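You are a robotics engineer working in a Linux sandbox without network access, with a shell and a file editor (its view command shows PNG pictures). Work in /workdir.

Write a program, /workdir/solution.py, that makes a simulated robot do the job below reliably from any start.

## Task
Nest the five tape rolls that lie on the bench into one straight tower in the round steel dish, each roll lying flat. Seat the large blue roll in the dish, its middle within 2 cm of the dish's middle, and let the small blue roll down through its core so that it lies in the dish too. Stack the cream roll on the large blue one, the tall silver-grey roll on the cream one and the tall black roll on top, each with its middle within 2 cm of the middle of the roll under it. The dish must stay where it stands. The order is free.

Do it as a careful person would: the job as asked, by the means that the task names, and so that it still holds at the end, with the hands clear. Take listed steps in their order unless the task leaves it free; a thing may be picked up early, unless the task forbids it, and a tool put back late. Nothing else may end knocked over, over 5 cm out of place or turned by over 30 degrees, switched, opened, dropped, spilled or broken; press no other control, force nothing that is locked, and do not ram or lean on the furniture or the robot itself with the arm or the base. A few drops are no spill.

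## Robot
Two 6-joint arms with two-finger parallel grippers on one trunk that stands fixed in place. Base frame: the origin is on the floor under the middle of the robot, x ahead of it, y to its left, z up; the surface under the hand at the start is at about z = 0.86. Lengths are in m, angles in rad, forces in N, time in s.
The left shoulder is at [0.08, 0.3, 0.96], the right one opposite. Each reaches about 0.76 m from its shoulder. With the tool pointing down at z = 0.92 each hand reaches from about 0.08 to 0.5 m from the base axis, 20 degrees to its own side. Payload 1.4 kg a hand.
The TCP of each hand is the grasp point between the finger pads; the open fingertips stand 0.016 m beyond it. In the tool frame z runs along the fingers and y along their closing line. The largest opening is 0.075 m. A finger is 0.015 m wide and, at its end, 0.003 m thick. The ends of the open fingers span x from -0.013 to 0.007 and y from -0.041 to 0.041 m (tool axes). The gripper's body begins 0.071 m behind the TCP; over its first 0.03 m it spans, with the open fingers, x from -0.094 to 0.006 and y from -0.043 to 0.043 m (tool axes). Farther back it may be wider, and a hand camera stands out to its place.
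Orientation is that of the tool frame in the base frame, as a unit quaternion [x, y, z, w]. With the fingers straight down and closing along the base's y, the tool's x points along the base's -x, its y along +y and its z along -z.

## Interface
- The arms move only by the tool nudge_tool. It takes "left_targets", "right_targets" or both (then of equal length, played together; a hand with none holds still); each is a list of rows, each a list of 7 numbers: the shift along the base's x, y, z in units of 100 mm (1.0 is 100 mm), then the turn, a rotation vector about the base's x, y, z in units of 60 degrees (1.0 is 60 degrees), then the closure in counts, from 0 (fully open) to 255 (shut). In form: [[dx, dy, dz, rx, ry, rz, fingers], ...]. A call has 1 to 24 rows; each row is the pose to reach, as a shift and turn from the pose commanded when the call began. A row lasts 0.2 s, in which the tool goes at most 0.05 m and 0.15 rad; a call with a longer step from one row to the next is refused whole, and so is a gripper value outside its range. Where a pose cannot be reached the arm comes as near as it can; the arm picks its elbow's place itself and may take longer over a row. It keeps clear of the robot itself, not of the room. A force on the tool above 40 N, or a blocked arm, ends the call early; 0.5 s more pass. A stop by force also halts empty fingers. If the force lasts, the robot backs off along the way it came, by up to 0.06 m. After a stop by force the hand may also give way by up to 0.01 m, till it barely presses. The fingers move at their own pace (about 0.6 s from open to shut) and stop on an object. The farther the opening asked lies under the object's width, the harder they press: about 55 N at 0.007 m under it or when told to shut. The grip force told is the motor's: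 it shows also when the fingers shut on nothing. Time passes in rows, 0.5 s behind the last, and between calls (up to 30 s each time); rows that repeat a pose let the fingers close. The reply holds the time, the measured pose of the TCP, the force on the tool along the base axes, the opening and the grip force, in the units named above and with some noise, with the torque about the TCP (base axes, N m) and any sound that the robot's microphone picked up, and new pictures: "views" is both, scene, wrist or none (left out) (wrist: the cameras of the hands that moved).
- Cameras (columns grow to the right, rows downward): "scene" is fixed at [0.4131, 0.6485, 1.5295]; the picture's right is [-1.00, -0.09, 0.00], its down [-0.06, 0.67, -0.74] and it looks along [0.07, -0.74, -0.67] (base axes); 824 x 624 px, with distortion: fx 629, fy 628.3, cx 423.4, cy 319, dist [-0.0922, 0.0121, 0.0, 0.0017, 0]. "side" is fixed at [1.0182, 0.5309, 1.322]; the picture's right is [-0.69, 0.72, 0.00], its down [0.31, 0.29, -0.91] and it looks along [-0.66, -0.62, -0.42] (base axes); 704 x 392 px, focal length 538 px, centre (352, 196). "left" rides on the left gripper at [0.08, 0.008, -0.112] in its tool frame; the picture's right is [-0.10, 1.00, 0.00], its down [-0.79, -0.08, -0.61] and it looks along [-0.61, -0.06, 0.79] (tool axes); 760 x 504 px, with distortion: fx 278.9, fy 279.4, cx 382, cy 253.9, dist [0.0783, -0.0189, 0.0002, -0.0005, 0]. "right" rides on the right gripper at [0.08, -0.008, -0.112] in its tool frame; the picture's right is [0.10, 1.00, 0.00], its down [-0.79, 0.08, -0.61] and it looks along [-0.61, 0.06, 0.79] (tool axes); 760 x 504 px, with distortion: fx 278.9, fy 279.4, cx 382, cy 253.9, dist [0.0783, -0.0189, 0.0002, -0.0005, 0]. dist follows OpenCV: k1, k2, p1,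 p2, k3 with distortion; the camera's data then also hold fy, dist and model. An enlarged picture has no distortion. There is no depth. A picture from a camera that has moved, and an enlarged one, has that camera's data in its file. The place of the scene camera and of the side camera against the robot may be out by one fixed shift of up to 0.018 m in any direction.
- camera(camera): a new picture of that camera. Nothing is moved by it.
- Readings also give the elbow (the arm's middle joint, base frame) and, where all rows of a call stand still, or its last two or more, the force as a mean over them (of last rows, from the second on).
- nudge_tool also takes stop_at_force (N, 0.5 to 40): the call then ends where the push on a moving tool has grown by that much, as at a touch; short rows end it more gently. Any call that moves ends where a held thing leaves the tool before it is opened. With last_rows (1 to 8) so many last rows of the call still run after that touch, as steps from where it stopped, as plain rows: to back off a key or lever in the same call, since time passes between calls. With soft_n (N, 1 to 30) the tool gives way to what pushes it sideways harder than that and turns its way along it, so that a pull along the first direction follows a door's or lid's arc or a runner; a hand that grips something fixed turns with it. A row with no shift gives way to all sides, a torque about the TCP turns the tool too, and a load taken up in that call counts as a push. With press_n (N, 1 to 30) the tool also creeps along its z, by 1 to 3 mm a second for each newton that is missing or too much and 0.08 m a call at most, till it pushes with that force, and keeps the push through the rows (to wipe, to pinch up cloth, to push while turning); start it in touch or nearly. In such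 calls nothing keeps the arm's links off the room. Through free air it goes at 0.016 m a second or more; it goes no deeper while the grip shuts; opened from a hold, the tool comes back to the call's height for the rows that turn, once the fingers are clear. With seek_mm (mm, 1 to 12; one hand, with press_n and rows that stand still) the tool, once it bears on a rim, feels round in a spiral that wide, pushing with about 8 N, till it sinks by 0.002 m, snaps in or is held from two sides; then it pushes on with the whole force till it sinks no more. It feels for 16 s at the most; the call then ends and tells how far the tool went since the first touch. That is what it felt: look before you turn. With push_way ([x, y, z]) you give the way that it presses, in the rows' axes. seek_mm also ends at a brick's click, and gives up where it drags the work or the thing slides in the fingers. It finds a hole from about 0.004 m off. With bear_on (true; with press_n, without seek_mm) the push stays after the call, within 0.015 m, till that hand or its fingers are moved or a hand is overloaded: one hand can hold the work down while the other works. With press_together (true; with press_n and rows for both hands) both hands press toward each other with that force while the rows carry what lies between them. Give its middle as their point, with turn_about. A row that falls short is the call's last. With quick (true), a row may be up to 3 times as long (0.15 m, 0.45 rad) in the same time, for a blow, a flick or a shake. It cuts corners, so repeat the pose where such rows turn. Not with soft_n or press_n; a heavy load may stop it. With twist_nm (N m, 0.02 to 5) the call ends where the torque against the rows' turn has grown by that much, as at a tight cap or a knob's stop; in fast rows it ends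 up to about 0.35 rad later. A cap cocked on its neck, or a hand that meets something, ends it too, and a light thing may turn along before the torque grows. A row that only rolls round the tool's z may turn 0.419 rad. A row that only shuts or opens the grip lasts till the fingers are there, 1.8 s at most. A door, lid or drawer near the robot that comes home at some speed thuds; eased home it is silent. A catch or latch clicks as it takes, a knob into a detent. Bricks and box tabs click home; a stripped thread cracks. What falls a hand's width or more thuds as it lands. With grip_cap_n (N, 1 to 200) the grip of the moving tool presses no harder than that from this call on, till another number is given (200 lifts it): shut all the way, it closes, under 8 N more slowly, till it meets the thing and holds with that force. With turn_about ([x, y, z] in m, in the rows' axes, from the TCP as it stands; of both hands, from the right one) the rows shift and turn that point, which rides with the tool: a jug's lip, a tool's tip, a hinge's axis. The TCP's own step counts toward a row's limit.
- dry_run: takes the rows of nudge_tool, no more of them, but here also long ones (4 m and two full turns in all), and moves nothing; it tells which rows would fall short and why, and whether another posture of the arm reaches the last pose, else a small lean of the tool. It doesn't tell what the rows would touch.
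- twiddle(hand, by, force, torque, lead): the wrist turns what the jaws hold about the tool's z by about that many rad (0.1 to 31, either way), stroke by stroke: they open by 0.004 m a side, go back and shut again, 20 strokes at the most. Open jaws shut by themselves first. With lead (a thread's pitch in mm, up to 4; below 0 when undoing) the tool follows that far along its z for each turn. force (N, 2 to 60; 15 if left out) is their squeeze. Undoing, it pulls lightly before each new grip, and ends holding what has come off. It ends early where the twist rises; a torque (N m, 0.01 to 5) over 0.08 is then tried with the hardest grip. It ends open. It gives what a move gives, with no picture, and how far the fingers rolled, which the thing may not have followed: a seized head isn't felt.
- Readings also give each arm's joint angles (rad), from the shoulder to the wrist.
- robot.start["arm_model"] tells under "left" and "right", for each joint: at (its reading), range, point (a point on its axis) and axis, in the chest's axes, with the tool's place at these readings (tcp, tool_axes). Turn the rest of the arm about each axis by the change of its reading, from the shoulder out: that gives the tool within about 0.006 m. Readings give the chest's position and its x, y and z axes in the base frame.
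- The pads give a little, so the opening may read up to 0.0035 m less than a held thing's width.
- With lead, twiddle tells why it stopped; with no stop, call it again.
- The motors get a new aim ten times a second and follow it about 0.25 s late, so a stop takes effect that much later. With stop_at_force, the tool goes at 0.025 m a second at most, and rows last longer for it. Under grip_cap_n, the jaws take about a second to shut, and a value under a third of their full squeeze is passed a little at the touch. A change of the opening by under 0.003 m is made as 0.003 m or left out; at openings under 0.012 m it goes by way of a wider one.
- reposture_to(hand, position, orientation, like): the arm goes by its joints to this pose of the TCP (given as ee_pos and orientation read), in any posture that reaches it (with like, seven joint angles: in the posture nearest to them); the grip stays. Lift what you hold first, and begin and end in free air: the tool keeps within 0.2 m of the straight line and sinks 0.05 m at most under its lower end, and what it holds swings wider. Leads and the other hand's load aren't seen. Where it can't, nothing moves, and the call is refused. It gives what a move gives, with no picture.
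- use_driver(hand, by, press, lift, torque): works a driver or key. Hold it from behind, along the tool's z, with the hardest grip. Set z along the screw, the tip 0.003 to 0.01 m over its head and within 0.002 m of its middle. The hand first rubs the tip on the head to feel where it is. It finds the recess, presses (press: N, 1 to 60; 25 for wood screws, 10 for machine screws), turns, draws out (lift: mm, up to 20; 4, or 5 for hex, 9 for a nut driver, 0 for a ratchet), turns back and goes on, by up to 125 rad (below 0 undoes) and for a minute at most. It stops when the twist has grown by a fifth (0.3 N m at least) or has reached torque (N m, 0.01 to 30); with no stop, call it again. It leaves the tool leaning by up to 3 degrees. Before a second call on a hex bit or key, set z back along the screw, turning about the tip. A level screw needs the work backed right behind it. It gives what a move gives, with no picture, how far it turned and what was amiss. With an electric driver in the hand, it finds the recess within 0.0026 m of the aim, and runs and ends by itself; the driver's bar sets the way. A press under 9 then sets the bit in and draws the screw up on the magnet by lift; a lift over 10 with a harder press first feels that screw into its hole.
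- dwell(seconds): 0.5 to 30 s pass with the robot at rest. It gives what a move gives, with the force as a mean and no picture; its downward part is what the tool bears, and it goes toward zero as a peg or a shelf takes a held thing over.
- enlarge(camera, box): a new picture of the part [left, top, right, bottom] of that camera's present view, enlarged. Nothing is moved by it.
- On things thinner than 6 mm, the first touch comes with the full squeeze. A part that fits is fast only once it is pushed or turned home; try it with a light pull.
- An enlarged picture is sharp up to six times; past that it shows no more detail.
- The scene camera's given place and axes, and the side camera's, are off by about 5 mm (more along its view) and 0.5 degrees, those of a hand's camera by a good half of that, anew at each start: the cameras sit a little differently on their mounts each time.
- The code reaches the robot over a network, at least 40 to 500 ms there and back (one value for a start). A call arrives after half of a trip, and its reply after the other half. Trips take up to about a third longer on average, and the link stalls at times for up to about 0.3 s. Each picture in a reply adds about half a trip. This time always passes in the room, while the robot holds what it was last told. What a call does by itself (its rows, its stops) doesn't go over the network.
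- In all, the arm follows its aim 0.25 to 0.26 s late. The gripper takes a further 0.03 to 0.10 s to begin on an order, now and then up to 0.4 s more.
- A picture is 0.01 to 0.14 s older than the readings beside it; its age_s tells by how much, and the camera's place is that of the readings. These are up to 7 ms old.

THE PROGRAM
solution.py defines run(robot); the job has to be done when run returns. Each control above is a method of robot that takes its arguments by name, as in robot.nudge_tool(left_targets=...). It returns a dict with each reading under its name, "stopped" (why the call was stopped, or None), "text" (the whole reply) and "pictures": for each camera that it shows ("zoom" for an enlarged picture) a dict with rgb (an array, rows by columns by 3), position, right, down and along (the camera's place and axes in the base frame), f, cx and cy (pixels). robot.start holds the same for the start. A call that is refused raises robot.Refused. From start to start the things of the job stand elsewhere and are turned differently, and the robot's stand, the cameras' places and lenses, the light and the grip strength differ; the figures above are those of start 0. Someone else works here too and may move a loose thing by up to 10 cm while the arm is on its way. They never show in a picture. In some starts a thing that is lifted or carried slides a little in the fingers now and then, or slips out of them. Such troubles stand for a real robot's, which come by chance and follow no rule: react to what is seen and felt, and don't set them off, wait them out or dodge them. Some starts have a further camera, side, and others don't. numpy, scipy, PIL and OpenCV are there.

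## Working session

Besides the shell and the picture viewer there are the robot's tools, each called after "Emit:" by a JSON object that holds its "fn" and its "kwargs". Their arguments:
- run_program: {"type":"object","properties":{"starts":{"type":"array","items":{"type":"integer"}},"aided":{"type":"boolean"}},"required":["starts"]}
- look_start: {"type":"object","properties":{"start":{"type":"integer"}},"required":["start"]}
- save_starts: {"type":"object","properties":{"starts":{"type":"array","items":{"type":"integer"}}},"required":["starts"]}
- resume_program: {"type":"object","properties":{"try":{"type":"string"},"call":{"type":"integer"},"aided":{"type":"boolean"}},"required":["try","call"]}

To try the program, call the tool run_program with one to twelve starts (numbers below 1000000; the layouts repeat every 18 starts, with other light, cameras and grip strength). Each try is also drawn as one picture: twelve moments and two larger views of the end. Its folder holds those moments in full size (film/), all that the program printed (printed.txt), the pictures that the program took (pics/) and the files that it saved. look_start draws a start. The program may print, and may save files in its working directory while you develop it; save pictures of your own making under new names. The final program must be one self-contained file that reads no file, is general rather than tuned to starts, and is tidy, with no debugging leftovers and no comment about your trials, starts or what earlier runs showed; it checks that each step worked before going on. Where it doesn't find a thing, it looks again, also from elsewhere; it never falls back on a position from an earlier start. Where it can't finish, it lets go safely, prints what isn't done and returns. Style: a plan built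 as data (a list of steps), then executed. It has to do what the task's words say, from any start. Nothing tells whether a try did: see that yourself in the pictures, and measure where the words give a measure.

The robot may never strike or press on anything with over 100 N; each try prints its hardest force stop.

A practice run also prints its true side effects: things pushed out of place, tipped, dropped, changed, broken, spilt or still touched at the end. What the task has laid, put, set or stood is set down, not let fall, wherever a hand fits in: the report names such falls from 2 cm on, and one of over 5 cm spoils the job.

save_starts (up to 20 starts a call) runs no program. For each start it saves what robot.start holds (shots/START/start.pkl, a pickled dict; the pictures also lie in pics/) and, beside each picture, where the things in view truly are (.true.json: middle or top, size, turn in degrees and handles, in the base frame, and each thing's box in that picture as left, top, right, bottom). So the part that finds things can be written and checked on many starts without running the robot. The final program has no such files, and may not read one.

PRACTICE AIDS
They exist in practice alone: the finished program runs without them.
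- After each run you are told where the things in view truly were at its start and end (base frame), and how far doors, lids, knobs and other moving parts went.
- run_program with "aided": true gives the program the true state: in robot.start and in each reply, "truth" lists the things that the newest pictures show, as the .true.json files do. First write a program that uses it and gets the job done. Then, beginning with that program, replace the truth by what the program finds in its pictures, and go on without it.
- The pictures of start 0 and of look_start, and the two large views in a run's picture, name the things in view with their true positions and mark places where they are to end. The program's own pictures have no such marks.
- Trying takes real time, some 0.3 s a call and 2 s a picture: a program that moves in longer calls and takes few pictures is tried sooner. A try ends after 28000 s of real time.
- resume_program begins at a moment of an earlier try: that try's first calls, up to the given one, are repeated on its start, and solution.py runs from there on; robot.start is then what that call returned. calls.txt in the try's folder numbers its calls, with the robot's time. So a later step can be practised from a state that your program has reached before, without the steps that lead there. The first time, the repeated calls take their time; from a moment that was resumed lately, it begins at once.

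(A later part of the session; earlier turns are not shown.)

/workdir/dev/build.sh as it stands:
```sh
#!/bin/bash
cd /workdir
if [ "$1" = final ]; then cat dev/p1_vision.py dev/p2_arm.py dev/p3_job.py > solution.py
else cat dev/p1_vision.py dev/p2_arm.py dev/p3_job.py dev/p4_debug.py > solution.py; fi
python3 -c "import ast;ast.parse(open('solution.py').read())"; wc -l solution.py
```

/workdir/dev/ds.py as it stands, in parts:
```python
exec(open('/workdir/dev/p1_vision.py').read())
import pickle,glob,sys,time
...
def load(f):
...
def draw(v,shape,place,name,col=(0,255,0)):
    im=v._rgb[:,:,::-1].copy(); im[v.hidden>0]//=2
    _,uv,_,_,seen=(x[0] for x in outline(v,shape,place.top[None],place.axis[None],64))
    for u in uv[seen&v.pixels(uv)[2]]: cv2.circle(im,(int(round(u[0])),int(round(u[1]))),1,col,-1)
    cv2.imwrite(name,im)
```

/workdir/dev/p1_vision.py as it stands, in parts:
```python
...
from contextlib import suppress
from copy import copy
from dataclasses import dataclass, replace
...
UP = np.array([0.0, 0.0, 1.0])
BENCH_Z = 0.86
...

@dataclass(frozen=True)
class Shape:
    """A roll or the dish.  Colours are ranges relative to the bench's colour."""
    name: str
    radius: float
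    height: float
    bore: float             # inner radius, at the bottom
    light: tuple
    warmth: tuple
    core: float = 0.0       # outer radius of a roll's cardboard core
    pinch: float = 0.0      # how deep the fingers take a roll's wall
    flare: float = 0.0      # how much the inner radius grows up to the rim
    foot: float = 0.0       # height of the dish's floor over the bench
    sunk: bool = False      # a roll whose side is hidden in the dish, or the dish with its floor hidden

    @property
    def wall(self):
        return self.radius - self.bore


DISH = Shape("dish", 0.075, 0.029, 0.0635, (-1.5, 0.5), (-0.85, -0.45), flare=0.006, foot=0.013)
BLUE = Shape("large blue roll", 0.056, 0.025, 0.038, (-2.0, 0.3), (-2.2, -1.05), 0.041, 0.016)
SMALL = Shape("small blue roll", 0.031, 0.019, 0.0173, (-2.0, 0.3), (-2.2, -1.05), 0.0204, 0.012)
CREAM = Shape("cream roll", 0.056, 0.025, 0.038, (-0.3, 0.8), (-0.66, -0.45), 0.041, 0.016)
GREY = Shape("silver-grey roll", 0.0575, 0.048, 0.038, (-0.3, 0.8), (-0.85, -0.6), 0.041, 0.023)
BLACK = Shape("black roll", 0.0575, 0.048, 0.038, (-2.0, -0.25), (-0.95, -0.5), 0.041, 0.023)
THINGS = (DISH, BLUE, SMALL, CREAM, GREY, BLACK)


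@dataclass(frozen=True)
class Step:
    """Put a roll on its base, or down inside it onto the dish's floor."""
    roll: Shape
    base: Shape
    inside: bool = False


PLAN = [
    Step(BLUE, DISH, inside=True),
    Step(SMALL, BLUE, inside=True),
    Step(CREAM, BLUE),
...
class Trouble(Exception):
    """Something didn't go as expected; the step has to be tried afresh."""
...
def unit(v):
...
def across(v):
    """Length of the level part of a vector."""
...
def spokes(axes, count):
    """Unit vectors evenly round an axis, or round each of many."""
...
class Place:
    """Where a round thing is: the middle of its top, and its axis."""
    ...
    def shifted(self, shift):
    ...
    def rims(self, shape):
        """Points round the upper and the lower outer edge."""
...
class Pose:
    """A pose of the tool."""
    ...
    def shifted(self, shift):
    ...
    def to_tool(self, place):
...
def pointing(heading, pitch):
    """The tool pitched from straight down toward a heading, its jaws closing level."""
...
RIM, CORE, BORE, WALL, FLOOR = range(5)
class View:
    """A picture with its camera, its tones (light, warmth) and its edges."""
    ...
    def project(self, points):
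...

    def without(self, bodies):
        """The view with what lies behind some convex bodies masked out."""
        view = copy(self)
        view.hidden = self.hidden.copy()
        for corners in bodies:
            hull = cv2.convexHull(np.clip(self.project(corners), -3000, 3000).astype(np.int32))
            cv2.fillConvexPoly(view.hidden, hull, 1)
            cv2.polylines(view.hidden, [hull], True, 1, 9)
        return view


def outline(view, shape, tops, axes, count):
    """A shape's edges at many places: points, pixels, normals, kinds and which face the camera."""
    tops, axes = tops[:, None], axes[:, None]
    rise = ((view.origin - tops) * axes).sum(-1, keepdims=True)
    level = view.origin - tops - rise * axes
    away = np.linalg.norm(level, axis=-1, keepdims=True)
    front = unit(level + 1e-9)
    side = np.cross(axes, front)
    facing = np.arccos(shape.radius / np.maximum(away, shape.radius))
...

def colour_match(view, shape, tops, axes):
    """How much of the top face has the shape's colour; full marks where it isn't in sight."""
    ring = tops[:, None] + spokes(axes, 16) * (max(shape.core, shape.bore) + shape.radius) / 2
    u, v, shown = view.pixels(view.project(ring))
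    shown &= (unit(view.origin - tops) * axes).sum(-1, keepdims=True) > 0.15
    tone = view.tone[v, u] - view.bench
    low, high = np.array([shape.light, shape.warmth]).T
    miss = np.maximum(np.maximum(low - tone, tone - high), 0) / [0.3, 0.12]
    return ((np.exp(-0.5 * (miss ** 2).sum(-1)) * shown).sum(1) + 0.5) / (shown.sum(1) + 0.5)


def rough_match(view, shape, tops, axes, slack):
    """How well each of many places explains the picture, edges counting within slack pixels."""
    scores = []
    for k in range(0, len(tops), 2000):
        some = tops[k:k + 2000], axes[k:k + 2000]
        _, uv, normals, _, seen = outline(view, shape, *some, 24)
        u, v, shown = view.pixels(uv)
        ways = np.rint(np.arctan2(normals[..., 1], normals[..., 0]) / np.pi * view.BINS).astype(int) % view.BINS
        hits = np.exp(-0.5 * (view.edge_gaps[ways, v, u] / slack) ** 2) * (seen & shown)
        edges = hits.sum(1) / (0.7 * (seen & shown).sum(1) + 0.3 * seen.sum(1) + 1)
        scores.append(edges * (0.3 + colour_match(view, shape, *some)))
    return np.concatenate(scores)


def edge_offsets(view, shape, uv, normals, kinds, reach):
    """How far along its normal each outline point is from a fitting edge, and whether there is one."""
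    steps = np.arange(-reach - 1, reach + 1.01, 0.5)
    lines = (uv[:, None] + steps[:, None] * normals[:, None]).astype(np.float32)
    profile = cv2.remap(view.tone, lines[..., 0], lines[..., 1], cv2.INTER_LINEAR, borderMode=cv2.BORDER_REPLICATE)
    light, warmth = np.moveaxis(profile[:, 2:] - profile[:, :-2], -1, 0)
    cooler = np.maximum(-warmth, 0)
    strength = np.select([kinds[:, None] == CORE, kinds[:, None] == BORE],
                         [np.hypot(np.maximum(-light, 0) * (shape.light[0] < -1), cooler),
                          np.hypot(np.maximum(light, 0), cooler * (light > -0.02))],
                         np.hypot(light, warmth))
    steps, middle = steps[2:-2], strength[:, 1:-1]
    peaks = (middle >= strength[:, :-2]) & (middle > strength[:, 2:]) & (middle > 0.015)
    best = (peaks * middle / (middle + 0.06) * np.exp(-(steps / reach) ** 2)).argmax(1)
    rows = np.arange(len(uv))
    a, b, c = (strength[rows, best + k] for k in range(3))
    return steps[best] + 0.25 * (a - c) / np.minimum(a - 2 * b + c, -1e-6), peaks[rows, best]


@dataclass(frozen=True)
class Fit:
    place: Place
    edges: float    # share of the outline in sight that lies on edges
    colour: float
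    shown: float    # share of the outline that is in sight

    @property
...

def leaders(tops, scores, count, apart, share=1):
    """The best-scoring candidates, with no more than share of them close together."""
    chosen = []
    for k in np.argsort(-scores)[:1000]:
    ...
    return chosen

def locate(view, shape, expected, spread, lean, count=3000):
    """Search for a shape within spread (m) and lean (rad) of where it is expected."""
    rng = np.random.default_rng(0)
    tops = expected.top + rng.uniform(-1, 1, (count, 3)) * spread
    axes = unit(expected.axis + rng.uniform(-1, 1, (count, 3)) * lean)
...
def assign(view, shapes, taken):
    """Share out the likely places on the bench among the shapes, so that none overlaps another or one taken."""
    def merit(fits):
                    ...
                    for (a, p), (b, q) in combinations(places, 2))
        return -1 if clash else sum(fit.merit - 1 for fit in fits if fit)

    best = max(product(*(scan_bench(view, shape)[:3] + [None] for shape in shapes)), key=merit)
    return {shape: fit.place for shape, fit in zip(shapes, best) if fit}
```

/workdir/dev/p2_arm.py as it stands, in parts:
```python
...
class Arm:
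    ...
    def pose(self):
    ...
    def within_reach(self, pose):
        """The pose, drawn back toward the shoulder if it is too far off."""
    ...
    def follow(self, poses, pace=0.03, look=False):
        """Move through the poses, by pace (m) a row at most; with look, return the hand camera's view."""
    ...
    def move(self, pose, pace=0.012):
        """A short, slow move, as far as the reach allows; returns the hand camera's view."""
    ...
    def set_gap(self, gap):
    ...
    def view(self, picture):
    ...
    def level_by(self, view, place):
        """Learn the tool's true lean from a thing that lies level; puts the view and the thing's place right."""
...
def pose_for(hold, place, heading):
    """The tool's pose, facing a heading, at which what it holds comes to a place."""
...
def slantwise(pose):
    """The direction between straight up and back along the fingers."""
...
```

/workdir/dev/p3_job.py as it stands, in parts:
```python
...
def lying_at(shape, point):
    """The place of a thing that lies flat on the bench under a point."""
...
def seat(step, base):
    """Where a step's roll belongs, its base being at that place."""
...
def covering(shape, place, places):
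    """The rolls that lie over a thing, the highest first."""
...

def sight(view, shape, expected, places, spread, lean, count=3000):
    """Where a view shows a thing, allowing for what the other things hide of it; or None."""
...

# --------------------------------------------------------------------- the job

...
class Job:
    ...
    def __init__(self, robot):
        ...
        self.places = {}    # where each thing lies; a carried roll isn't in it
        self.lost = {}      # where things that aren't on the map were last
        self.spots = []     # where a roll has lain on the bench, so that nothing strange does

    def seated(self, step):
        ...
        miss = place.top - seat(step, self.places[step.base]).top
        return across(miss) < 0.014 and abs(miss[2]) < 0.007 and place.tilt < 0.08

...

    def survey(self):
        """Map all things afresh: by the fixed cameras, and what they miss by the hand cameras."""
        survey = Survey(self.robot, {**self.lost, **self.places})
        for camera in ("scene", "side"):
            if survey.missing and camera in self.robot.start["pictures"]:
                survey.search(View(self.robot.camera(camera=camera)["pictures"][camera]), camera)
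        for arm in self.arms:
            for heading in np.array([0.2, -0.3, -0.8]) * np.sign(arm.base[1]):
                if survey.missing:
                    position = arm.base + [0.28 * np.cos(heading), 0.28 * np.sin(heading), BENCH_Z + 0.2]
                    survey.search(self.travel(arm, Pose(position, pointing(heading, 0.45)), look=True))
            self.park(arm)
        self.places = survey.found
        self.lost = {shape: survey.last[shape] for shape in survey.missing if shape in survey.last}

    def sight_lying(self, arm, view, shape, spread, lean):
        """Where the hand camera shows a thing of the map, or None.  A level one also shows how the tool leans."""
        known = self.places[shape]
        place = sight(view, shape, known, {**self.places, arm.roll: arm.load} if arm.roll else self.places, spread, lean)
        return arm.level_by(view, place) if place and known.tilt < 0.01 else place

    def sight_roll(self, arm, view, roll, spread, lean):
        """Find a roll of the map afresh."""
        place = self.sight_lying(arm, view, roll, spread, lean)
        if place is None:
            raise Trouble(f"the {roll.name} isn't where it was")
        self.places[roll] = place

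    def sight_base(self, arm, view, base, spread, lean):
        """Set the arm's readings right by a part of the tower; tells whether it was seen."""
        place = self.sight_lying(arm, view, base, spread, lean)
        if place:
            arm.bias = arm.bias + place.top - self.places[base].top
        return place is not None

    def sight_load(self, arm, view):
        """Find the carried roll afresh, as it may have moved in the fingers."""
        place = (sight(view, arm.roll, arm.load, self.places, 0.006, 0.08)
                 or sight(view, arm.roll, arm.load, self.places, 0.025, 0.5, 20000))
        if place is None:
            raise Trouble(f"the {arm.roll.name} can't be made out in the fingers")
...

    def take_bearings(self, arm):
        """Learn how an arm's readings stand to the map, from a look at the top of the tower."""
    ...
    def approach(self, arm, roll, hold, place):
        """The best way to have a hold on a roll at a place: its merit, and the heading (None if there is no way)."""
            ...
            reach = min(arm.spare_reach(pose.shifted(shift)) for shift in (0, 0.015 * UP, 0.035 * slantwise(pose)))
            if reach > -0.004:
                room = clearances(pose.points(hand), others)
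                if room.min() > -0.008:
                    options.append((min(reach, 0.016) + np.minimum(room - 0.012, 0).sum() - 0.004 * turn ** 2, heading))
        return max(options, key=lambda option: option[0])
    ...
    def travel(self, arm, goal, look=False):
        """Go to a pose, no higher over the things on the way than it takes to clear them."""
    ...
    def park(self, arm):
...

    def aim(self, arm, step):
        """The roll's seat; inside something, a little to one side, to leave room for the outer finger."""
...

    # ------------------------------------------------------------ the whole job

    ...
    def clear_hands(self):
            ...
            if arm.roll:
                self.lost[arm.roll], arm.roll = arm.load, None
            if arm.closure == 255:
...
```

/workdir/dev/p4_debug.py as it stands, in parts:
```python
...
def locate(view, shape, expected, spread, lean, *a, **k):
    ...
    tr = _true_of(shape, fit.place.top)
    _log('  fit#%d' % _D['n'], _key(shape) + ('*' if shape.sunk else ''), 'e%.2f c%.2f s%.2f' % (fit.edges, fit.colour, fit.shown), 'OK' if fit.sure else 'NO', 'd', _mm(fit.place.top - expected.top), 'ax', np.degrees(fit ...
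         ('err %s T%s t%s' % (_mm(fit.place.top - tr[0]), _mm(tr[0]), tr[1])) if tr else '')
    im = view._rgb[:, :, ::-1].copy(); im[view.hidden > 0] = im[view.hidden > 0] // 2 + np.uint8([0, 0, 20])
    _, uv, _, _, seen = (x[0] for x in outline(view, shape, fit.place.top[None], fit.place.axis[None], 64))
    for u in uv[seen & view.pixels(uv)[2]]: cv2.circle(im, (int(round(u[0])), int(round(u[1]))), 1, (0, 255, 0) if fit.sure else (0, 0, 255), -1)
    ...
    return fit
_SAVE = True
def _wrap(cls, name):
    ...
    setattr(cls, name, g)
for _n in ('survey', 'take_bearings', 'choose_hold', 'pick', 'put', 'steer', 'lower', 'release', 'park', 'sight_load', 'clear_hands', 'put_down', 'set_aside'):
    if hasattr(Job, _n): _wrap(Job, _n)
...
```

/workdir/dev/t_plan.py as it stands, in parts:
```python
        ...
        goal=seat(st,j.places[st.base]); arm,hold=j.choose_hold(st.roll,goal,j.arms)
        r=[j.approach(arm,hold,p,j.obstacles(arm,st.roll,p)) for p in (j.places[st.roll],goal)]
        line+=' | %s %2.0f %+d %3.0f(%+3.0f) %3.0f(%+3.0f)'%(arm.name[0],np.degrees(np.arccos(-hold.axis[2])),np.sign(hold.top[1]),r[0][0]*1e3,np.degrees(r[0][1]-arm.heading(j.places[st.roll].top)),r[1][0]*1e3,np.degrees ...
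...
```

```bash
cd /workdir; python3 - <<'E'
p='/workdir/dev/p1_vision.py'; s=open(p).read()
a=s.index('def outline('); b=s.index('def colour_match(')
s=s[:a]+'''@dataclass(frozen=True)
class Outline:
    """Samples of a shape's edges, for each of many places."""
    points: np.ndarray
    pixels: np.ndarray
    normals: np.ndarray     # in the picture
    lengths: np.ndarray     # in the picture, of the piece that a sample stands for
    kinds: np.ndarray
    facing: np.ndarray      # whether the shape itself lets the camera see it

    def __getitem__(self, index):
        return Outline(*(values[index] for values in vars(self).values()))


def outline(view, shape, tops, axes, count):
    tops, axes = tops[:, None], axes[:, None]
    rise = ((view.origin - tops) * axes).sum(-1, keepdims=True)
    level = view.origin - tops - rise * axes
    away = np.linalg.norm(level, axis=-1, keepdims=True)
    front = unit(level + 1e-9)
    side = np.cross(axes, front)
    near = np.arccos(shape.radius / np.maximum(away, shape.radius))
    full = np.linspace(-np.pi, np.pi, count, endpoint=False)[None, :, None]

    def arc(radius, drop, angles, kind, facing):
        radial = radius * (np.cos(angles) * front + np.sin(angles) * side)
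        pitch = np.ptp(angles, axis=1, keepdims=True) / max(angles.shape[1] - 1, 1)
        return tops + radial - drop * axes, np.cross(axes, radial) * pitch, kind, facing

    parts = [arc(shape.radius, 0, full, RIM, (rise > 0.04 * away) | (np.abs(full) < near))]
    if shape.core:
        parts += [arc(r, 0, full, kind, rise > 0.12 * away) for r, kind in ((shape.core, CORE), (shape.bore, BORE))]
    elif not shape.sunk:
        share = shape.height / np.maximum(rise + shape.height, shape.height)
        exits = np.abs((1 - share) * shape.bore * np.exp(1j * full) + share * away)
        parts.append(arc(shape.bore, shape.height, full, FLOOR, exits < shape.bore + shape.flare))
    if shape.core and not shape.sunk:
        angles = np.linspace(-0.95, 0.95, count // 2)[None, :, None] * near
        parts.append(arc(shape.radius, shape.height, angles, WALL, near > 0.3))
        drops = np.linspace(0.15, 0.85, max(2, round(count * shape.height / 0.4)))[None, :, None] * shape.height
        for sign in (-1, 1):
            points = arc(shape.radius, drops, sign * near, WALL, None)[0]
            parts.append((points, sign * axes * shape.height / drops.size, WALL, near > 0.6))
    points = np.concatenate([p for p, _, _, _ in parts], 1)
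    pieces = np.concatenate([np.broadcast_to(t, p.shape) for p, t, _, _ in parts], 1)
    kinds = np.concatenate([np.full(p.shape[:2], k) for p, _, k, _ in parts], 1)
    facing = np.concatenate([np.broadcast_to(f[..., 0], p.shape[:2]) for p, _, _, f in parts], 1)
    pixels = view.project(points)
    along = (view.project(points + 0.01 * pieces) - pixels) / 0.01
    return Outline(points, pixels, unit(along)[..., ::-1] * [-1, 1], across(along), kinds, facing)


'''+s[b:]
a=s.index('def rough_match('); b=s.index('def leaders(')
s=s[:a]+'''def rough_match(view, shape, tops, axes, slack):
    """How well each of many places explains the picture, edges counting within slack pixels."""
    scores = []
    for k in range(0, len(tops), 2000):
        some = tops[k:k + 2000], axes[k:k + 2000]
        line = outline(view, shape, *some, 24)
        u, v, clear = view.pixels(line.pixels)
        ways = np.rint(np.arctan2(line.normals[..., 1], line.normals[..., 0]) / np.pi * view.BINS).astype(int)
        shown = line.facing & clear
        hits = np.exp(-0.5 * (view.edge_gaps[ways % view.BINS, v, u] / slack) ** 2) * shown
        edges = hits.sum(1) / (0.7 * shown.sum(1) + 0.3 * shown.shape[1])
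        scores.append(edges * (0.5 + colour_match(view, shape, *some)))
    return np.concatenate(scores)


def edge_offsets(view, shape, line, reach):
    """How far along its normal each outline point is from a fitting edge, and whether there is one."""
    steps = np.arange(-reach - 1, reach + 1.01, 0.5)
    profile = view.tones_along(line.pixels, line.normals, steps)
    light, warmth = np.moveaxis(profile[:, 2:] - profile[:, :-2], -1, 0)
    cooler = np.maximum(-warmth, 0)
    strength = np.select([line.kinds[:, None] == CORE, line.kinds[:, None] == BORE],
                         [np.hypot(np.maximum(-light, 0) * (shape.light[0] < -1), cooler),
                          np.hypot(np.maximum(light, 0), cooler * (light > -0.02))],
                         np.hypot(light, warmth))
    steps, middle = steps[2:-2], strength[:, 1:-1]
    peaks = (middle >= strength[:, :-2]) & (middle > strength[:, 2:]) & (middle > 0.015)
    best = (peaks * middle / (middle + 0.06) * np.exp(-(steps / reach) ** 2)).argmax(1)
    rows = np.arange(len(best))
    a, b, c = (strength[rows, best + k] for k in range(3))
    return steps[best] + 0.25 * (a - c) / np.minimum(a - 2 * b + c, -1e-6), peaks[rows, best]


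@dataclass(frozen=True)
class Fit:
    place: Place
    edges: float    # share of the outline in sight that lies on edges
    colour: float
    length: float   # of the outline in sight, in radii

    @property
    def merit(self):
        return (self.edges - 0.45) * self.length * (0.5 + self.colour) / 1.5

    @property
    def sure(self):
        return self.edges > 0.62 and self.merit > 0.8


def judge(view, shape, place):
    """How well a shape at a place explains the picture: the tone should change across its outline, not along it."""
    line = outline(view, shape, place.top[None], place.axis[None], 96)[0]
    line = line[line.facing & view.pixels(line.pixels)[2]]
    if len(line.pixels) < 20:
        return Fit(place, 0.0, 0.0, 0.0)
    over, along = ((np.diff(view.tones_along(line.pixels, way, np.array([-0.5, 0.5])), axis=1) ** 2).sum((1, 2))
                   for way in (line.normals, line.normals[:, ::-1] * [-1, 1]))
    edges = np.average(over / (over + 8 * along + 0.015 ** 2), weights=line.lengths)
    length = line.lengths.sum() * ((place.top - view.origin) @ view.axes[2]) / view.focal[0] / shape.radius
    return Fit(place, edges, colour_match(view, shape, place.top[None], place.axis[None])[0], length)


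def refine(view, shape, start, expected, spread, lean):
    """Pull the outline onto the picture's edges, by robust least squares held near what is expected."""
    top, axis = start.top, start.axis
    stiffness = 1 / np.r_[spread * np.ones(3), lean, lean] ** 2
    for reach in (4, 3, 2, 2, 1.5):
        line = outline(view, shape, top[None], axis[None], 96)[0]
        line = line[line.facing & view.pixels(line.pixels)[2]]
        if len(line.pixels) < 20:
            break
        offsets, found = edge_offsets(view, shape, line, reach)
        hinges = spokes(axis, 4)[:2]
        motions = list(np.eye(3)) + [np.cross(hinge, line.points - top) for hinge in hinges]
        jacobian = np.stack([((view.project(line.points + 1e-5 * motion) - line.pixels) * line.normals).sum(1) / 1e-5
                             for motion in motions], 1)
        pull = np.r_[expected.top - top, hinges @ np.cross(axis, expected.axis)]
        step = np.zeros(5)
        for scale in reach / np.array([1, 2, 3, 3]):
            weights = 0.15 * found / (scale + (offsets - jacobian @ step) ** 2 / scale) ** 2
            step = np.linalg.solve(jacobian.T @ (jacobian * weights[:, None]) + np.diag(stiffness),
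                                   jacobian.T @ (weights * offsets) + stiffness * pull)
        top, axis = top + step[:3], Rot.from_rotvec(step[3:] @ hinges).apply(axis)
    return judge(view, shape, Place(top, axis))


'''+s[b:]
s=s.replace('''    def without(self''','''    def tones_along(self, uv, ways, steps):
        u, v = np.moveaxis(uv[:, None] + steps[:, None] * ways[:, None], -1, 0).astype(np.float32)
        return cv2.remap(self.tone, u, v, cv2.INTER_LINEAR, borderMode=cv2.BORDER_REPLICATE)

    def without(self''')
open(p,'w').write(s)
p='/workdir/dev/ds.py'; s=open(p).read()
s=s.replace("_,uv,_,_,seen=(x[0] for x in outline(v,shape,place.top[None],place.axis[None],64))","L=outline(v,shape,place.top[None],place.axis[None],64)[0]; uv,seen=L.pixels,L.facing")
open(p,'w').write(s)
p='/workdir/dev/p4_debug.py'; s=open(p).read()
s=s.replace("_, uv, _, _, seen = (x[0] for x in outline(view, shape, fit.place.top[None], fit.place.axis[None], 64))","L = outline(view, shape, fit.place.top[None], fit.place.axis[None], 64)[0]; uv, seen = L.pixels, L.facing")
s=s.replace("'e%.2f c%.2f s%.2f' % (fit.edges, fit.colour, fit.shown)","'e%.2f c%.1f m%.1f' % (fit.edges, fit.colour, fit.merit)").replace("fit.shown","fit.length")
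open(p,'w').write(s)
E
cat > dev/t_score.py <<'E'
exec(open('dev/ds.py').read())
rng=np.random.default_rng(0); P=[];N=[]
fs=sorted(glob.glob(sys.argv[1]))
for f in fs[::int(sys.argv[2])]:
    v,sh,ex,d=load(f)
    if d['true'] is None or np.max(d['spread'])>.05: continue
    if np.linalg.norm(ex.top-d['true'][0])<.026 and ex.tilt<.1:
        fit=locate(v,sh,ex,d['spread'],d['lean']); pl=fit.place
        P.append((fit.edges,fit.colour,fit.length,fit.merit,fit.sure,f[5:],sh.name[:5],1000*np.linalg.norm(pl.top-d['fit'][0]),np.degrees(pl.tilt)))
    else: continue
    sft=unit(rng.normal(size=3)*[1,1,.2])*rng.uniform(.04,.08)
    fit=locate(v,sh,ex.shifted(sft),.025,.1 if rng.random()<.6 else .4)
    if np.linalg.norm(fit.place.top-pl.top)>.012 and fit.edges>0:
        N.append((fit.edges,fit.colour,fit.length,fit.merit,fit.sure,f[5:],sh.name[:5],1000*np.linalg.norm(fit.place.top-pl.top),np.degrees(fit.place.tilt)))
fm=lambda x:'e%.2f c%.2f L%.1f m%.2f %d %s %s d%.0f t%.0f'%x
print(len(P),len(N),'P pct',np.percentile([x[:4] for x in P],[2,10,50],axis=0))
for x in sorted(P,key=lambda x:x[3])[:9]+sorted(P,key=lambda x:x[0])[:6]+sorted(P,key=lambda x:-x[7])[:5]: print('P',fm(x))
for x in sorted(N,key=lambda x:-x[3])[:14]: print('N',fm(x))
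E
time python3 dev/t_score.py 'runs/006*/fits/*.pkl' 2
```

```text
245 200 P pct [[ 0.7   0.56  2.13  0.83]
 [ 0.79  0.69  4.86  1.69]
 [ 0.87  0.97 12.8   4.6 ]]
P e0.53 c0.37 L1.4 m0.07 0 006_start1/fits/218.pkl small d0 t2
P e0.81 c1.00 L1.7 m0.63 0 006_start1/fits/102.pkl large d0 t0
P e0.68 c0.90 L3.1 m0.67 0 006_start1/fits/176.pkl dish d2 t4
P e0.83 c1.00 L2.1 m0.80 0 006_start0/fits/263.pkl silve d0 t0
P e0.83 c1.00 L2.1 m0.81 1 006_start0/fits/257.pkl silve d0 t0
P e0.84 c1.00 L2.2 m0.84 1 006_start0/fits/261.pkl silve d0 t0
P e0.92 c1.00 L1.9 m0.87 1 006_start1/fits/104.pkl large d2 t2
P e0.87 c1.00 L2.1 m0.89 1 006_start1/fits/106.pkl large d0 t1
P e0.68 c0.97 L3.9 m0.90 1 006_start0/fits/073.pkl large d0 t0
P e0.53 c0.37 L1.4 m0.07 0 006_start1/fits/218.pkl small d0 t2
P e0.54 c0.57 L17.9 m1.11 0 006_start1/fits/174.pkl cream d0 t2
P e0.66 c0.66 L10.3 m1.66 1 006_start0/fits/203.pkl small d1 t1
P e0.68 c0.90 L3.1 m0.67 0 006_start1/fits/176.pkl dish d2 t4
P e0.68 c0.97 L3.9 m0.90 1 006_start0/fits/073.pkl large d0 t0
P e0.70 c0.96 L4.4 m1.08 1 006_start0/fits/081.pkl large d0 t0
P e0.74 c0.91 L14.4 m3.98 1 006_start1/fits/238.pkl large d14 t4
P e0.73 c1.00 L7.6 m2.15 1 006_start1/fits/134.pkl small d13 t5
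P e0.78 c0.50 L9.8 m2.18 1 006_start0/fits/129.pkl small d8 t1
P e0.91 c1.00 L4.9 m2.26 1 006_start1/fits/236.pkl large d7 t0
P e0.88 c1.00 L4.8 m2.06 1 006_start1/fits/224.pkl large d7 t0
N e0.93 c1.00 L13.2 m6.29 1 006_start0/fits/135.pkl large d12 t1
N e0.69 c1.00 L9.6 m2.29 1 006_start1/fits/226.pkl large d52 t5
N e0.69 c1.00 L9.4 m2.25 1 006_start1/fits/224.pkl large d43 t6
N e0.66 c1.00 L9.6 m2.03 1 006_start1/fits/096.pkl large d53 t6
N e0.63 c0.97 L11.3 m1.94 1 006_start0/fits/175.pkl small d32 t3
N e0.63 c1.00 L10.3 m1.88 1 006_start0/fits/127.pkl small d85 t9
N e0.74 c0.74 L7.8 m1.84 1 006_start0/fits/205.pkl small d20 t4
N e0.68 c1.00 L7.8 m1.82 1 006_start1/fits/086.pkl small d110 t1
N e0.63 c1.00 L10.1 m1.82 1 006_start0/fits/129.pkl small d79 t9
N e0.61 c1.00 L10.9 m1.76 0 006_start0/fits/059.pkl small d48 t6
N e0.65 c1.00 L8.6 m1.72 1 006_start0/fits/027.pkl large d31 t6
N e0.61 c0.96 L10.9 m1.69 0 006_start0/fits/147.pkl small d33 t6
N e0.80 c1.00 L4.4 m1.54 1 006_start1/fits/236.pkl large d72 t7
N e0.59 c1.00 L11.2 m1.52 0 006_start1/fits/222.pkl large d79 t14
real	3m39.542s
user	3m27.887s
sys	0m1.961s
```

```bash
cd /workdir; python3 - <<'E'
p='/workdir/dev/p1_vision.py'; s=open(p).read()
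s=s.replace('''        return self.edges > 0.62 and self.merit > 0.8''','''        return self.edges > 0.67 and self.merit > 0.6''')
s=s.replace('''def locate(view, shape, expected, spread, lean, count=3000):
    """Search for a shape within spread (m) and lean (rad) of where it is expected."""
    rng = np.random.default_rng(0)
''','''def locate(view, shape, expected, spread, lean):
    """Search for a shape within spread (m) and lean (rad) of where it is expected."""
    rng = np.random.default_rng(0)
    count = int(np.clip(4e6 * np.max(spread) ** 2 * max(1, 12 * lean), 300, 60000))
''')
s=s.replace('''    def tones_along(self''','''    def at_height(self, point, z):
        """The point slid along the line of sight to a height."""
        return self.origin + (point - self.origin) * (z - self.origin[2]) / (point - self.origin)[2]

    def tones_along(self''')
s=s.replace("return -1 if clash else sum(fit.merit - 1 for fit in fits if fit)","return -1 if clash else sum(fit.merit - 0.5 for fit in fits if fit)")
s=s.replace("    return {shape: fit.place for shape, fit in zip(shapes, best) if fit}","    return {shape: fit.place for shape, fit in zip(shapes, best) if fit}")
open(p,'w').write(s)

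p='/workdir/dev/p3_job.py'; s=open(p).read()
a=s.index('def sight('); b=s.index('# --------------------------------------------------------------------- the job')
s=s[:a]+'''def sight(view, shape, expected, places, spread, lean):
    """Search a view for a thing, allowing for what the other things hide of it."""
    rolls = {roll: place for roll, place in places.items() if roll not in (DISH, shape)}
    if shape is DISH:
        sunk = any(across(place.top - expected.top) < 0.04 and place.top[2] < expected.top[2] for place in rolls.values())
    else:
        sunk = DISH in places and across(places[DISH].top - expected.top) < 0.04 and expected.top[2] < places[DISH].top[2] + 0.008
    farthest = across(expected.top - view.origin) + 0.04
    view = view.without([place.rims(roll) for roll, place in rolls.items()
                         if place.top[2] > expected.top[2] + 0.008 and across(place.top - view.origin) < farthest])
    return locate(view, replace(shape, sunk=sunk), expected, spread, lean)


class Survey:
    """A search for all the things, in one view after another."""

    def __init__(self, robot):
        self.robot = robot
        self.last = {}          # where each thing was last known to be
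        self.found = {}
        self.too_high = {}      # by how much a fixed camera's given place is too high

    @property
    def missing(self):
        return [shape for shape in THINGS if shape not in self.found]

    def begin(self, places):
        self.last.update(places)
        self.found = {}

    def search_fixed(self, camera):
        view = View(self.robot.camera(camera=camera)["pictures"][camera])
        view.origin = view.origin - self.too_high.get(camera, self.too_high.get("scene", 0)) * UP
        if not self.last:
            misses = [(place.top - lying_at(shape, place.top).top)[2] for shape, place in assign(view, THINGS, {}).items()]
            self.too_high[camera] = np.median(misses or [0])
            view.origin = view.origin - self.too_high[camera] * UP
        self.search(view, camera)

    def search(self, view, camera=None):
        """Look for what is missing, the dish first and then the rolls from the highest down."""
        on_bench = assign(view, self.missing, self.found)
        self.find_dish(view, camera, on_bench.get(DISH))
        rolls = [shape for shape in self.missing if shape is not DISH]
        for roll in sorted(rolls, key=lambda roll: -self.last[roll].top[2] if roll in self.last else 0):
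            if roll in self.contents() and covering(roll, self.last[roll], self.found):
                self.found[roll] = self.last[roll]
                continue
            for guess in self.guesses(view, roll, on_bench.get(roll)):
                fit = sight(self.closer(view, camera, guess), roll, guess, self.found, 0.02, 0.08)
                if fit.sure and fit.merit > 2 and not self.taken(roll, fit.place):
                    self.found[roll] = self.settled(view, roll, fit.place)
                    break

    def contents(self):
        """The dish and what was last in it."""
        dish = self.last.get(DISH)
        return {shape: place for shape, place in self.last.items() if dish and across(place.top - dish.top) < 0.03}

    def find_dish(self, view, camera, on_bench):
        """Find the dish, and take its contents along if it has moved; or set the view right by it."""
        last = self.last.get(DISH)
        for guess in filter(None, (last, on_bench)):
            guess = lying_at(DISH, guess.top)
            contents = {shape: place.shifted(guess.top - last.top) for shape, place in self.contents().items()}
            fit = sight(self.closer(view, camera, guess), DISH, guess, contents, 0.02, 0.005 if camera else 0.08)
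            if fit.sure:
                seen = Place(view.at_height(fit.place.top, guess.top[2]), UP)
                dish = self.found.setdefault(DISH, last if last and across(seen.top - last.top) < 0.006 else seen)
                view.origin = view.origin + (dish.top - seen.top) * (camera != "scene")
                self.last.update({shape: place.shifted(dish.top - last.top) for shape, place in self.contents().items()})
                return

    def guesses(self, view, roll, on_bench):
        """Where a roll may be: where it last was, flat on the bench, or leaning on something near by."""
        last = self.last.get(roll)
        yield from filter(None, (last, on_bench))
        for near in filter(None, (last, self.found.get(DISH)) if last else ()):
            middle = lying_at(roll, near.top).shifted(0.04 * UP)
            yield locate(view, roll, middle, np.array([0.12, 0.12, 0.05]), 0.6).place

    def closer(self, view, camera, place):
        """An enlargement of a fixed camera's view around a place."""
        if camera is None:
            return view
        half = view.size / 7
        middle = np.clip(view.project(place.top), half, view.size - half)
        reply = self.robot.enlarge(camera=camera, box=[int(v) for v in np.r_[middle - half, middle + half]])
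        zoomed = View(reply["pictures"]["zoom"], 2, view.bench)
        zoomed.origin = view.origin
        return zoomed

    def taken(self, roll, place):
        """Whether a roll of about that size has been found there already."""
        return any(abs(other.radius - roll.radius) < 0.01 and np.linalg.norm(there.top - place.top) < 0.015
                   for other, there in self.found.items())

    def settled(self, view, roll, place):
        """A level roll is at the height of the bench, or where it last was, if the sighting agrees with that."""
        for known in filter(None, (lying_at(roll, place.top), self.last.get(roll))):
            if max(place.tilt, known.tilt) < 0.07 and abs((place.top - known.top)[2]) < 0.009:
                top = view.at_height(place.top, known.top[2])
                return known if roll in self.contents() and across(top - known.top) < 0.01 else Place(top, UP)
        return place


'''+s[b:]
s=s.replace('''        self.lost = {}      # where things that aren't on the map were last
''','''        self.search = Survey(robot)
''')
s=s.replace("across(miss) < 0.014 and abs(miss[2]) < 0.007","across(miss) < (0.018 if step.inside else 0.014) and abs(miss[2]) < 0.007")
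a=s.index('    def survey(self):'); b=s.index('    def take_bearings')
s=s[:a]+'''    def survey(self):
        """Map all things afresh: by the fixed cameras, and what they miss by the hand cameras."""
        self.search.begin(self.places)
        for camera in ("scene", "side"):
            if self.search.missing and camera in self.robot.start["pictures"]:
                self.search.search_fixed(camera)
        for arm in self.arms:
            for heading in np.array([0.2, -0.3, -0.8]) * np.sign(arm.base[1]):
                if self.search.missing:
                    position = arm.base + [0.28 * np.cos(heading), 0.28 * np.sin(heading), BENCH_Z + 0.2]
                    self.search.search(self.travel(arm, Pose(position, pointing(heading, 0.45)), look=True))
            self.park(arm)
        self.places = dict(self.search.found)

    def sight_lying(self, arm, view, shape, spread, lean):
        """Where the hand camera shows a thing of the map, or None.  A level one also shows how the tool leans."""
        known = self.places[shape]
        fit = sight(view, shape, known, {**self.places, arm.roll: arm.load} if arm.roll else self.places, spread, lean)
        if not fit.sure:
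            return None
        return arm.level_by(view, fit.place) if known.tilt < 0.01 else fit.place

    def sight_roll(self, arm, view, roll, spread, lean):
        """Find a roll of the map afresh."""
        place = self.sight_lying(arm, view, roll, spread, lean)
        if place is None:
            raise Trouble(f"the {roll.name} isn't where it was")
        self.places[roll] = place

    def sight_base(self, arm, view, base, spread, lean):
        """Set the arm's readings right by a part of the tower; tells whether it was seen."""
        place = self.sight_lying(arm, view, base, spread, lean)
        if place:
            arm.bias = arm.bias + place.top - self.places[base].top
        return place is not None

    def sight_load(self, arm, view):
        """Find the carried roll afresh, as it may have moved in the fingers."""
        fit = sight(view, arm.roll, arm.load, self.places, 0.005, 0.06)
        if fit.edges < 0.78:
            slid = sight(view, arm.roll, arm.load, self.places, 0.02, 0.4)
            if slid.merit > max(1.3 * fit.merit, 2.5):
                fit = slid
        if fit.sure:
            arm.hold = arm.pose.to_tool(fit.place)

'''+s[b:]
s=s.replace('''            if reach > -0.004:''','''            if reach > 0.002:''')
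s=s.replace("min(reach, 0.016) + np.minimum","0.5 * min(reach, 0.028) + np.minimum")
a=s.index('    def aim(self'); b=s.index('    # ------------------------------------------------------------ the whole job')
s=s[:a]+'''    def let_down(self, arm, goal, heading, base=None, entry=0.0):
        """Lower the roll to a goal by short moves, each aimed by sight; tells whether it got there.

        From the height entry on it is inside its base, so it has to be well lined up before.
        """
        pressed = 0.0
        for _ in range(24):
            miss, before = arm.load.top - goal.top, arm.pose.position[2]
            height, lined_up = miss[2], across(miss) < (0.0025 if entry else 0.005)
            if height < 0.002 or (height < 0.005 and pressed > 0.008):
                return across(miss) < 0.009
            if pressed > 0.028:
                break
            drop = min(0.013, height + 0.002) if lined_up or height < entry else max(height - entry - 0.022, 0)
            view = arm.move(pose_for(arm.hold, goal.shifted((height - drop) * UP), heading), pace=0.008)
            pressed = max(pressed + drop - (before - arm.pose.position[2]), 0)
            self.sight_load(arm, view)
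            if base and arm.load.top[2] > goal.top[2] + entry + 0.005:
                self.sight_base(arm, view, base, 0.005, 0.03)
        return False

    def release(self, arm, play):
        """Open the fingers by some play, draw them out of the roll and see how it lies."""
        roll = arm.roll
        self.places[roll], arm.roll = Place(arm.load.top, UP), None
        arm.set_gap(arm.gap + play)
        out = arm.pose.shifted((roll.pinch + 0.03) * UP)
        arm.follow([arm.within_reach(out)], pace=0.008)
        fit = sight(arm.move(out.shifted(0.02 * slantwise(out))), roll, self.places[roll], self.places, 0.012, 0.15)
        if not fit.sure:
            raise Trouble(f"the {roll.name} isn't where it was put")
        self.places[roll] = fit.place if fit.place.tilt > 0.07 else Place(fit.place.top, UP)

    def put(self, arm, step):
        """Carry the roll over its base, let it down onto its seat and let go."""
        roll, entry, goal = step.roll, step.base.height * step.inside, seat(step, self.places[step.base])
        for _ in range(3):
            heading = self.approach(arm, roll, arm.hold, goal)[1]
            if heading is None:
                raise Trouble(f"the {roll.name} can't be seated as it is held")
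            finger_room = 0.0025 * step.inside * np.sign(arm.hold.top[1]) * pointing(heading, 0).apply([0, 1, 0])
            view = self.travel(arm, pose_for(arm.hold, goal.shifted((entry + 0.035) * UP), heading), look=True)
            self.sight_load(arm, view)
            if not self.sight_base(arm, view, step.base, 0.025, 0.06):
                raise Trouble(f"the {step.base.name} isn't where it was")
            if self.let_down(arm, goal.shifted(finger_room), heading, step.base, entry):
                self.release(arm, 0.007 if step.inside else 0.014)
                if not self.seated(step):
                    raise Trouble(f"the {roll.name} doesn't sit right")
                self.places[roll] = Place(np.r_[self.places[roll].top[:2], goal.top[2]], UP)
                return
        raise Trouble(f"the {roll.name} doesn't go down onto its seat")

    def put_down(self, arm, spots):
        """Set the carried roll down on the bench, at the best of some spots."""
        options = [(*self.approach(arm, arm.roll, arm.hold, spot), spot) for spot in spots]
        _, heading, spot = max(options, key=lambda option: option[0] - 0.01 * across(option[2].top - arm.load.top))
        heading = arm.heading(spot.top) if heading is None else heading
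        self.sight_load(arm, self.travel(arm, pose_for(arm.hold, spot.shifted(0.035 * UP), heading), look=True))
        self.let_down(arm, spot.shifted(-0.004 * UP), heading)
        self.release(arm, 0.014)

'''+s[b:]
s=s.replace("self.lost[arm.roll], arm.roll = arm.load, None","self.places[arm.roll], arm.roll = arm.load, None")
open(p,'w').write(s)
p='/workdir/dev/p4_debug.py'; s=open(p).read()
s=s.replace("'steer', 'lower',","'let_down',")
s=s.replace("_SAVE = True","_SAVE = False")
open(p,'w').write(s)
E
sed -i 's/^from copy import copy/from copy import copy/' dev/p1_vision.py; python3 dev/t_scene2.py scene 2>&1 | cut -c1-150 | head -18; sed -i 's/j.approach(arm,hold,p,j.obstacles(arm,st.roll,p))/j.approach(arm,st.roll,hold,p)/' dev/t_plan.py; python3 dev/t_plan.py; dev/build.sh
```

```text
 0  | 0.90 1.00 (0.35 0.4)  | 0.80 1.00 (0.41 0.9)  | 0.87 1.00 (0.45 0.4)  | 0.92 1.00 (0.63 0.8)  | 0.94 1.00 (0.60 1.0)  | 0.78 0.99 (0.38 0.8)  2.
 1  | 0.94 1.00 (0.43 0.7)  | 0.73 1.00 (0.38 0.9)  | 0.93 1.00 (0.41 0.4)  | 0.75 0.81 (0.82 0.9)! | 0.93 1.00 (0.63 0.7)  | 0.89 1.00 (0.36 1.0)  2.
 2  | 0.94 1.00             | 0.81 1.00 (0.30 0.9)  | 0.85 1.00 (0.34 0.3)  | 0.69 0.73 (0.85 0.7)! | 0.95 1.00 (0.90 0.3)  | 0.90 1.00 (0.53 0.5)  2.
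 3  | 0.94 1.00 (0.34 0.4)  | 0.69 1.00 (0.36 0.9)  | 0.95 1.00 (0.33 0.3)  | 0.91 1.00 (0.77 0.9)  | 0.94 1.00 (0.72 1.0)  | 0.93 1.00 (0.37 1.0)  3.
 4  | 0.95 1.00 (0.47 0.4)  | 0.74 1.00 (0.38 0.7)  | 0.88 1.00 (0.33 0.3)  | 0.62 0.63 (0.63 0.4)! | 0.65 0.76 (0.75 0.4)! | 0.75 0.87 (0.66 0.8)  2.
 5  | 0.94 1.00 (0.28 0.5)  | 0.68 1.00 (0.32 1.0)  | 0.90 1.00 (0.31 0.7)  | 0.92 1.00 (0.80 0.9)  | 0.91 1.00 (0.82 1.0)  | 0.92 1.00 (0.40 0.9)  2.
 6  | 0.94 1.00 (0.52 0.4)  | 0.76 1.00 (0.35 0.9)  | 0.94 1.00 (0.34 0.3)  | 0.91 1.00 (0.86 0.8)  | 0.94 1.00 (0.94 0.5)  | 0.94 1.00 (0.94 0.5)  2.
 7  | 0.96 1.00 (0.29 0.4)  | 0.74 1.00 (0.37 0.9)  | 0.94 1.00 (0.32 0.3)  | 0.94 1.00 (0.82 1.0)  | 0.92 1.00 (0.90 0.7)  | 0.90 1.00 (0.40 0.9)  2.
 8  | 0.71 0.74 (0.26 0.4)  | 0.66 1.00 (0.49 0.8)! | 0.93 1.00 (0.36 0.5)  | 0.94 1.00 (0.92 0.5)  | 0.68 0.71 (0.92 0.8)! | 0.93 1.00 (0.68 0.6)  3.
 9  | 0.94 1.00 (0.40 0.3)  | 0.82 1.00 (0.36 1.0)  | 0.88 1.00 (0.47 0.4)  | 0.92 1.00 (0.94 0.0)  | 0.93 1.00 (0.84 1.0)  | 0.87 0.98 (0.39 0.9)  2.
10  | 0.93 1.00 (0.29 0.3)  | 0.82 1.00 (0.36 1.0)  | 0.90 1.00 (0.49 0.4)  | 0.88 1.00 (0.93 0.0)  | 0.93 1.00 (0.77 1.0)  | 0.85 0.97 (0.42 0.9)  2.
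11  | 0.79 0.82 (0.33 0.3)  | 0.74 1.00 (0.38 0.9)  | 0.93 1.00 (0.36 0.3)  | 0.94 1.00 (0.87 0.8)  | 0.94 1.00 (0.94 0.5)  | 0.94 1.00 (0.94 0.6)  2.
12  | 0.95 1.00 (0.33 0.3)  | 0.66 1.00 (0.44 0.8)! | 0.90 1.00 (0.35 0.4)  | 0.70 0.66 (0.79 1.0)! | 0.88 1.00 (0.94 0.5)  | 0.94 1.00 (0.88 0.5)  2.
13  | 0.85 0.97 (0.29 0.3)  | 0.68 1.00 (0.36 0.9)  | 0.89 1.00 (0.34 0.3)  | 0.93 1.00 (0.83 0.6)  | 0.61 0.73 (0.93 0.8)! | 0.93 1.00 (0.81 0.4)  2.
14  | 0.96 1.00 (0.27 0.4)  | 0.69 1.00 (0.35 0.6)  | 0.92 1.00 (0.37 0.3)  | 0.90 0.95 (0.87 0.7)  | 0.95 1.00 (0.94 0.6)  | 0.94 1.00 (0.95 0.6)  2.
15  | 0.95 1.00 (0.27 0.4)  | 0.73 1.00 (0.37 0.9)  | 0.93 1.00 (0.36 0.3)  | 0.94 1.00 (0.82 1.0)  | 0.92 1.00 (0.94 0.6)  | 0.95 1.00 (0.92 0.5)  2.
16  | 0.74 0.75 (0.18 0.3)  | 0.78 1.00 (0.42 0.8)  | 0.94 1.00 (0.37 0.4)  | 0.53 0.79 (0.79 0.2)! | 0.80 0.83 (0.45 0.8)  | 0.92 1.00 (0.80 0.6)  1.
17  | 0.96 1.00 (0.25 0.5)  | 0.70 1.00 (0.31 0.8)  | 0.92 1.00 (0.34 0.3)  | 0.94 1.00 (0.84 0.8)  | 0.94 1.00 (0.92 0.8)  | 0.93 1.00 (0.94 0.3)  2.
 0 | r 40 -1  11( +0)   3( +0) | r 40 -1   9( +0)  -1( +0) | l 30 -1  11( +0)   5( +0) | l 30 -1  14( +0)  14(+15) | r 50 -1  14( +0)  14(+15) 1.2
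 1 | l 30 -1  11( +0)   3( +0) | l 50 +1   9( +0)  -2( +0) | l 30 +1  11( +0)   5( +0) | l 30 -1  14(+15)  14( +0) | r 60 -1  14( +0)   9(+15) 1.2
 2 | l 35 +1  11( +0)   3( +0) | r 40 -1   9(+15)  -1( +0) | l 30 -1  11( +0)   5( +0) | l 35 -1  14( +0)  14( +0) | r 50 -1  14( +0)  14(+15) 1.2
 3 | r 45 +1  11( +0)   3( +0) | r 45 -1   9( +0)  -1( +0) | l 30 -1  11( +0)   5( +0) | l 40 -1  14(+15)  14( +0) | r 55 -1  14( +0)  14(+15) 1.1
 4 | r 30 +1  11( +0)   3( +0) | r 30 +1   9( +0)  -1( +0) | l 30 -1  11( +0)   5( +0) | l 30 -1  14( +0)  14( +0) | r 35 -1  14( +0)  14(+15) 1.4
 5 | r 35 +1  11( +0)   3( +0) | r 40 -1   9( +0)  -1( +0) | l 35 +1  11( +0)   5( +0) | l 40 -1  14( +0)  14( +0) | r 45 -1  14( +0)  13(+15) 1.2
 6 | l 35 -1  11(+15)   3( +0) | l 30 +1   9( +0)  -1( +0) | l 30 +1  11( +0)   5( +0) | l 30 -1  14(+15)  14( +0) | r 55 -1  14( +0)  14(+15) 1.5
 7 | r 30 -1  11( +0)   3( +0) | r 30 -1   9( +0)  -1( +0) | l 30 -1  11( +0)   5(+15) | l 35 -1  14( +0)  14(+15) | r 45 -1  14( +0)  14( +0) 1.5
 8 | r 30 -1  11( +0)   3( +0) | r 35 +1   9( +0)  -1( +0) | l 30 -1  11( +0)   5(+15) | l 35 -1  14( +0)  14(+15) | r 40 -1  14( +0)  14(+15) 1.2
 9 | r 30 +1  11( +0)   3( +0) | r 30 -1   9( +0)  -1( +0) | l 30 +1  11( +0)   5( +0) | l 30 -1  14( +0)  14( +0) | r 45 -1  14( +0)  14( +0) 1.3
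10 | l 45 +1  11( +0)   3( +0) | r 50 -1   9( +0)  -2( +0) | l 30 +1  11( +0)   5( +0) | l 30 -1  14( +0)  14( +0) | r 60 -1  14( +0)  14(+15) 1.1
11 | r 30 -1  11( +0)   3( +0) | r 40 -1   9( +0)  -1( +0) | l 40 -1  11( +0)   5( +0) | l 45 -1  14( +0)  14( +0) | r 40 -1  14( +0)  14( +0) 1.2
12 | r 30 -1  11( +0)   3( +0) | r 35 -1   9( +0)  -1( +0) | l 30 +1  11( +0)   5( +0) | l 30 -1  14( +0)  14( +0) | r 35 -1  14( +0)  14(+15) 1.9
13 | r 30 -1  11( +0)   3( +0) | r 30 +1   9( +0)  -1( +0) | l 30 +1  11( +0)   5( +0) | l 30 -1  14( +0)  14( +0) | r 35 -1  14( +0)  14(+15) 2.0
14 | r 45 -1  11( +0)   1(+15) | r 50 -1   9( +0)  -2( +0) | l 30 -1  11( +0)   5(+15) | l 40 -1  14(+15)  14( +0) | r 60 -1  14( +0)  14(+15) 1.8
15 | r 30 +1  11( +0)   3( +0) | r 45 -1   8(+15)  -1( +0) | l 30 +1  11( +0)   5( +0) | l 30 -1  14( +0)  14( +0) | r 50 -1  14( +0)  14( +0) 2.2
16 | r 30 -1  11( +0)   3( +0) | r 30 +1   9( +0)  -1( +0) | l 30 +1  11( +0)   5( +0) | l 30 -1  14( +0)  14( +0) | r 35 -1  14( +0)  14(+15) 2.4
17 | r 30 +1  11( +0)   3( +0) | r 40 -1   9( +0)  -1( +0) | l 30 -1  11( +0)   5( +0) | l 30 -1  14( +0)  14(+15) | r 40 -1  14( +0)  14( +0) 2.2
1128 solution.py
```

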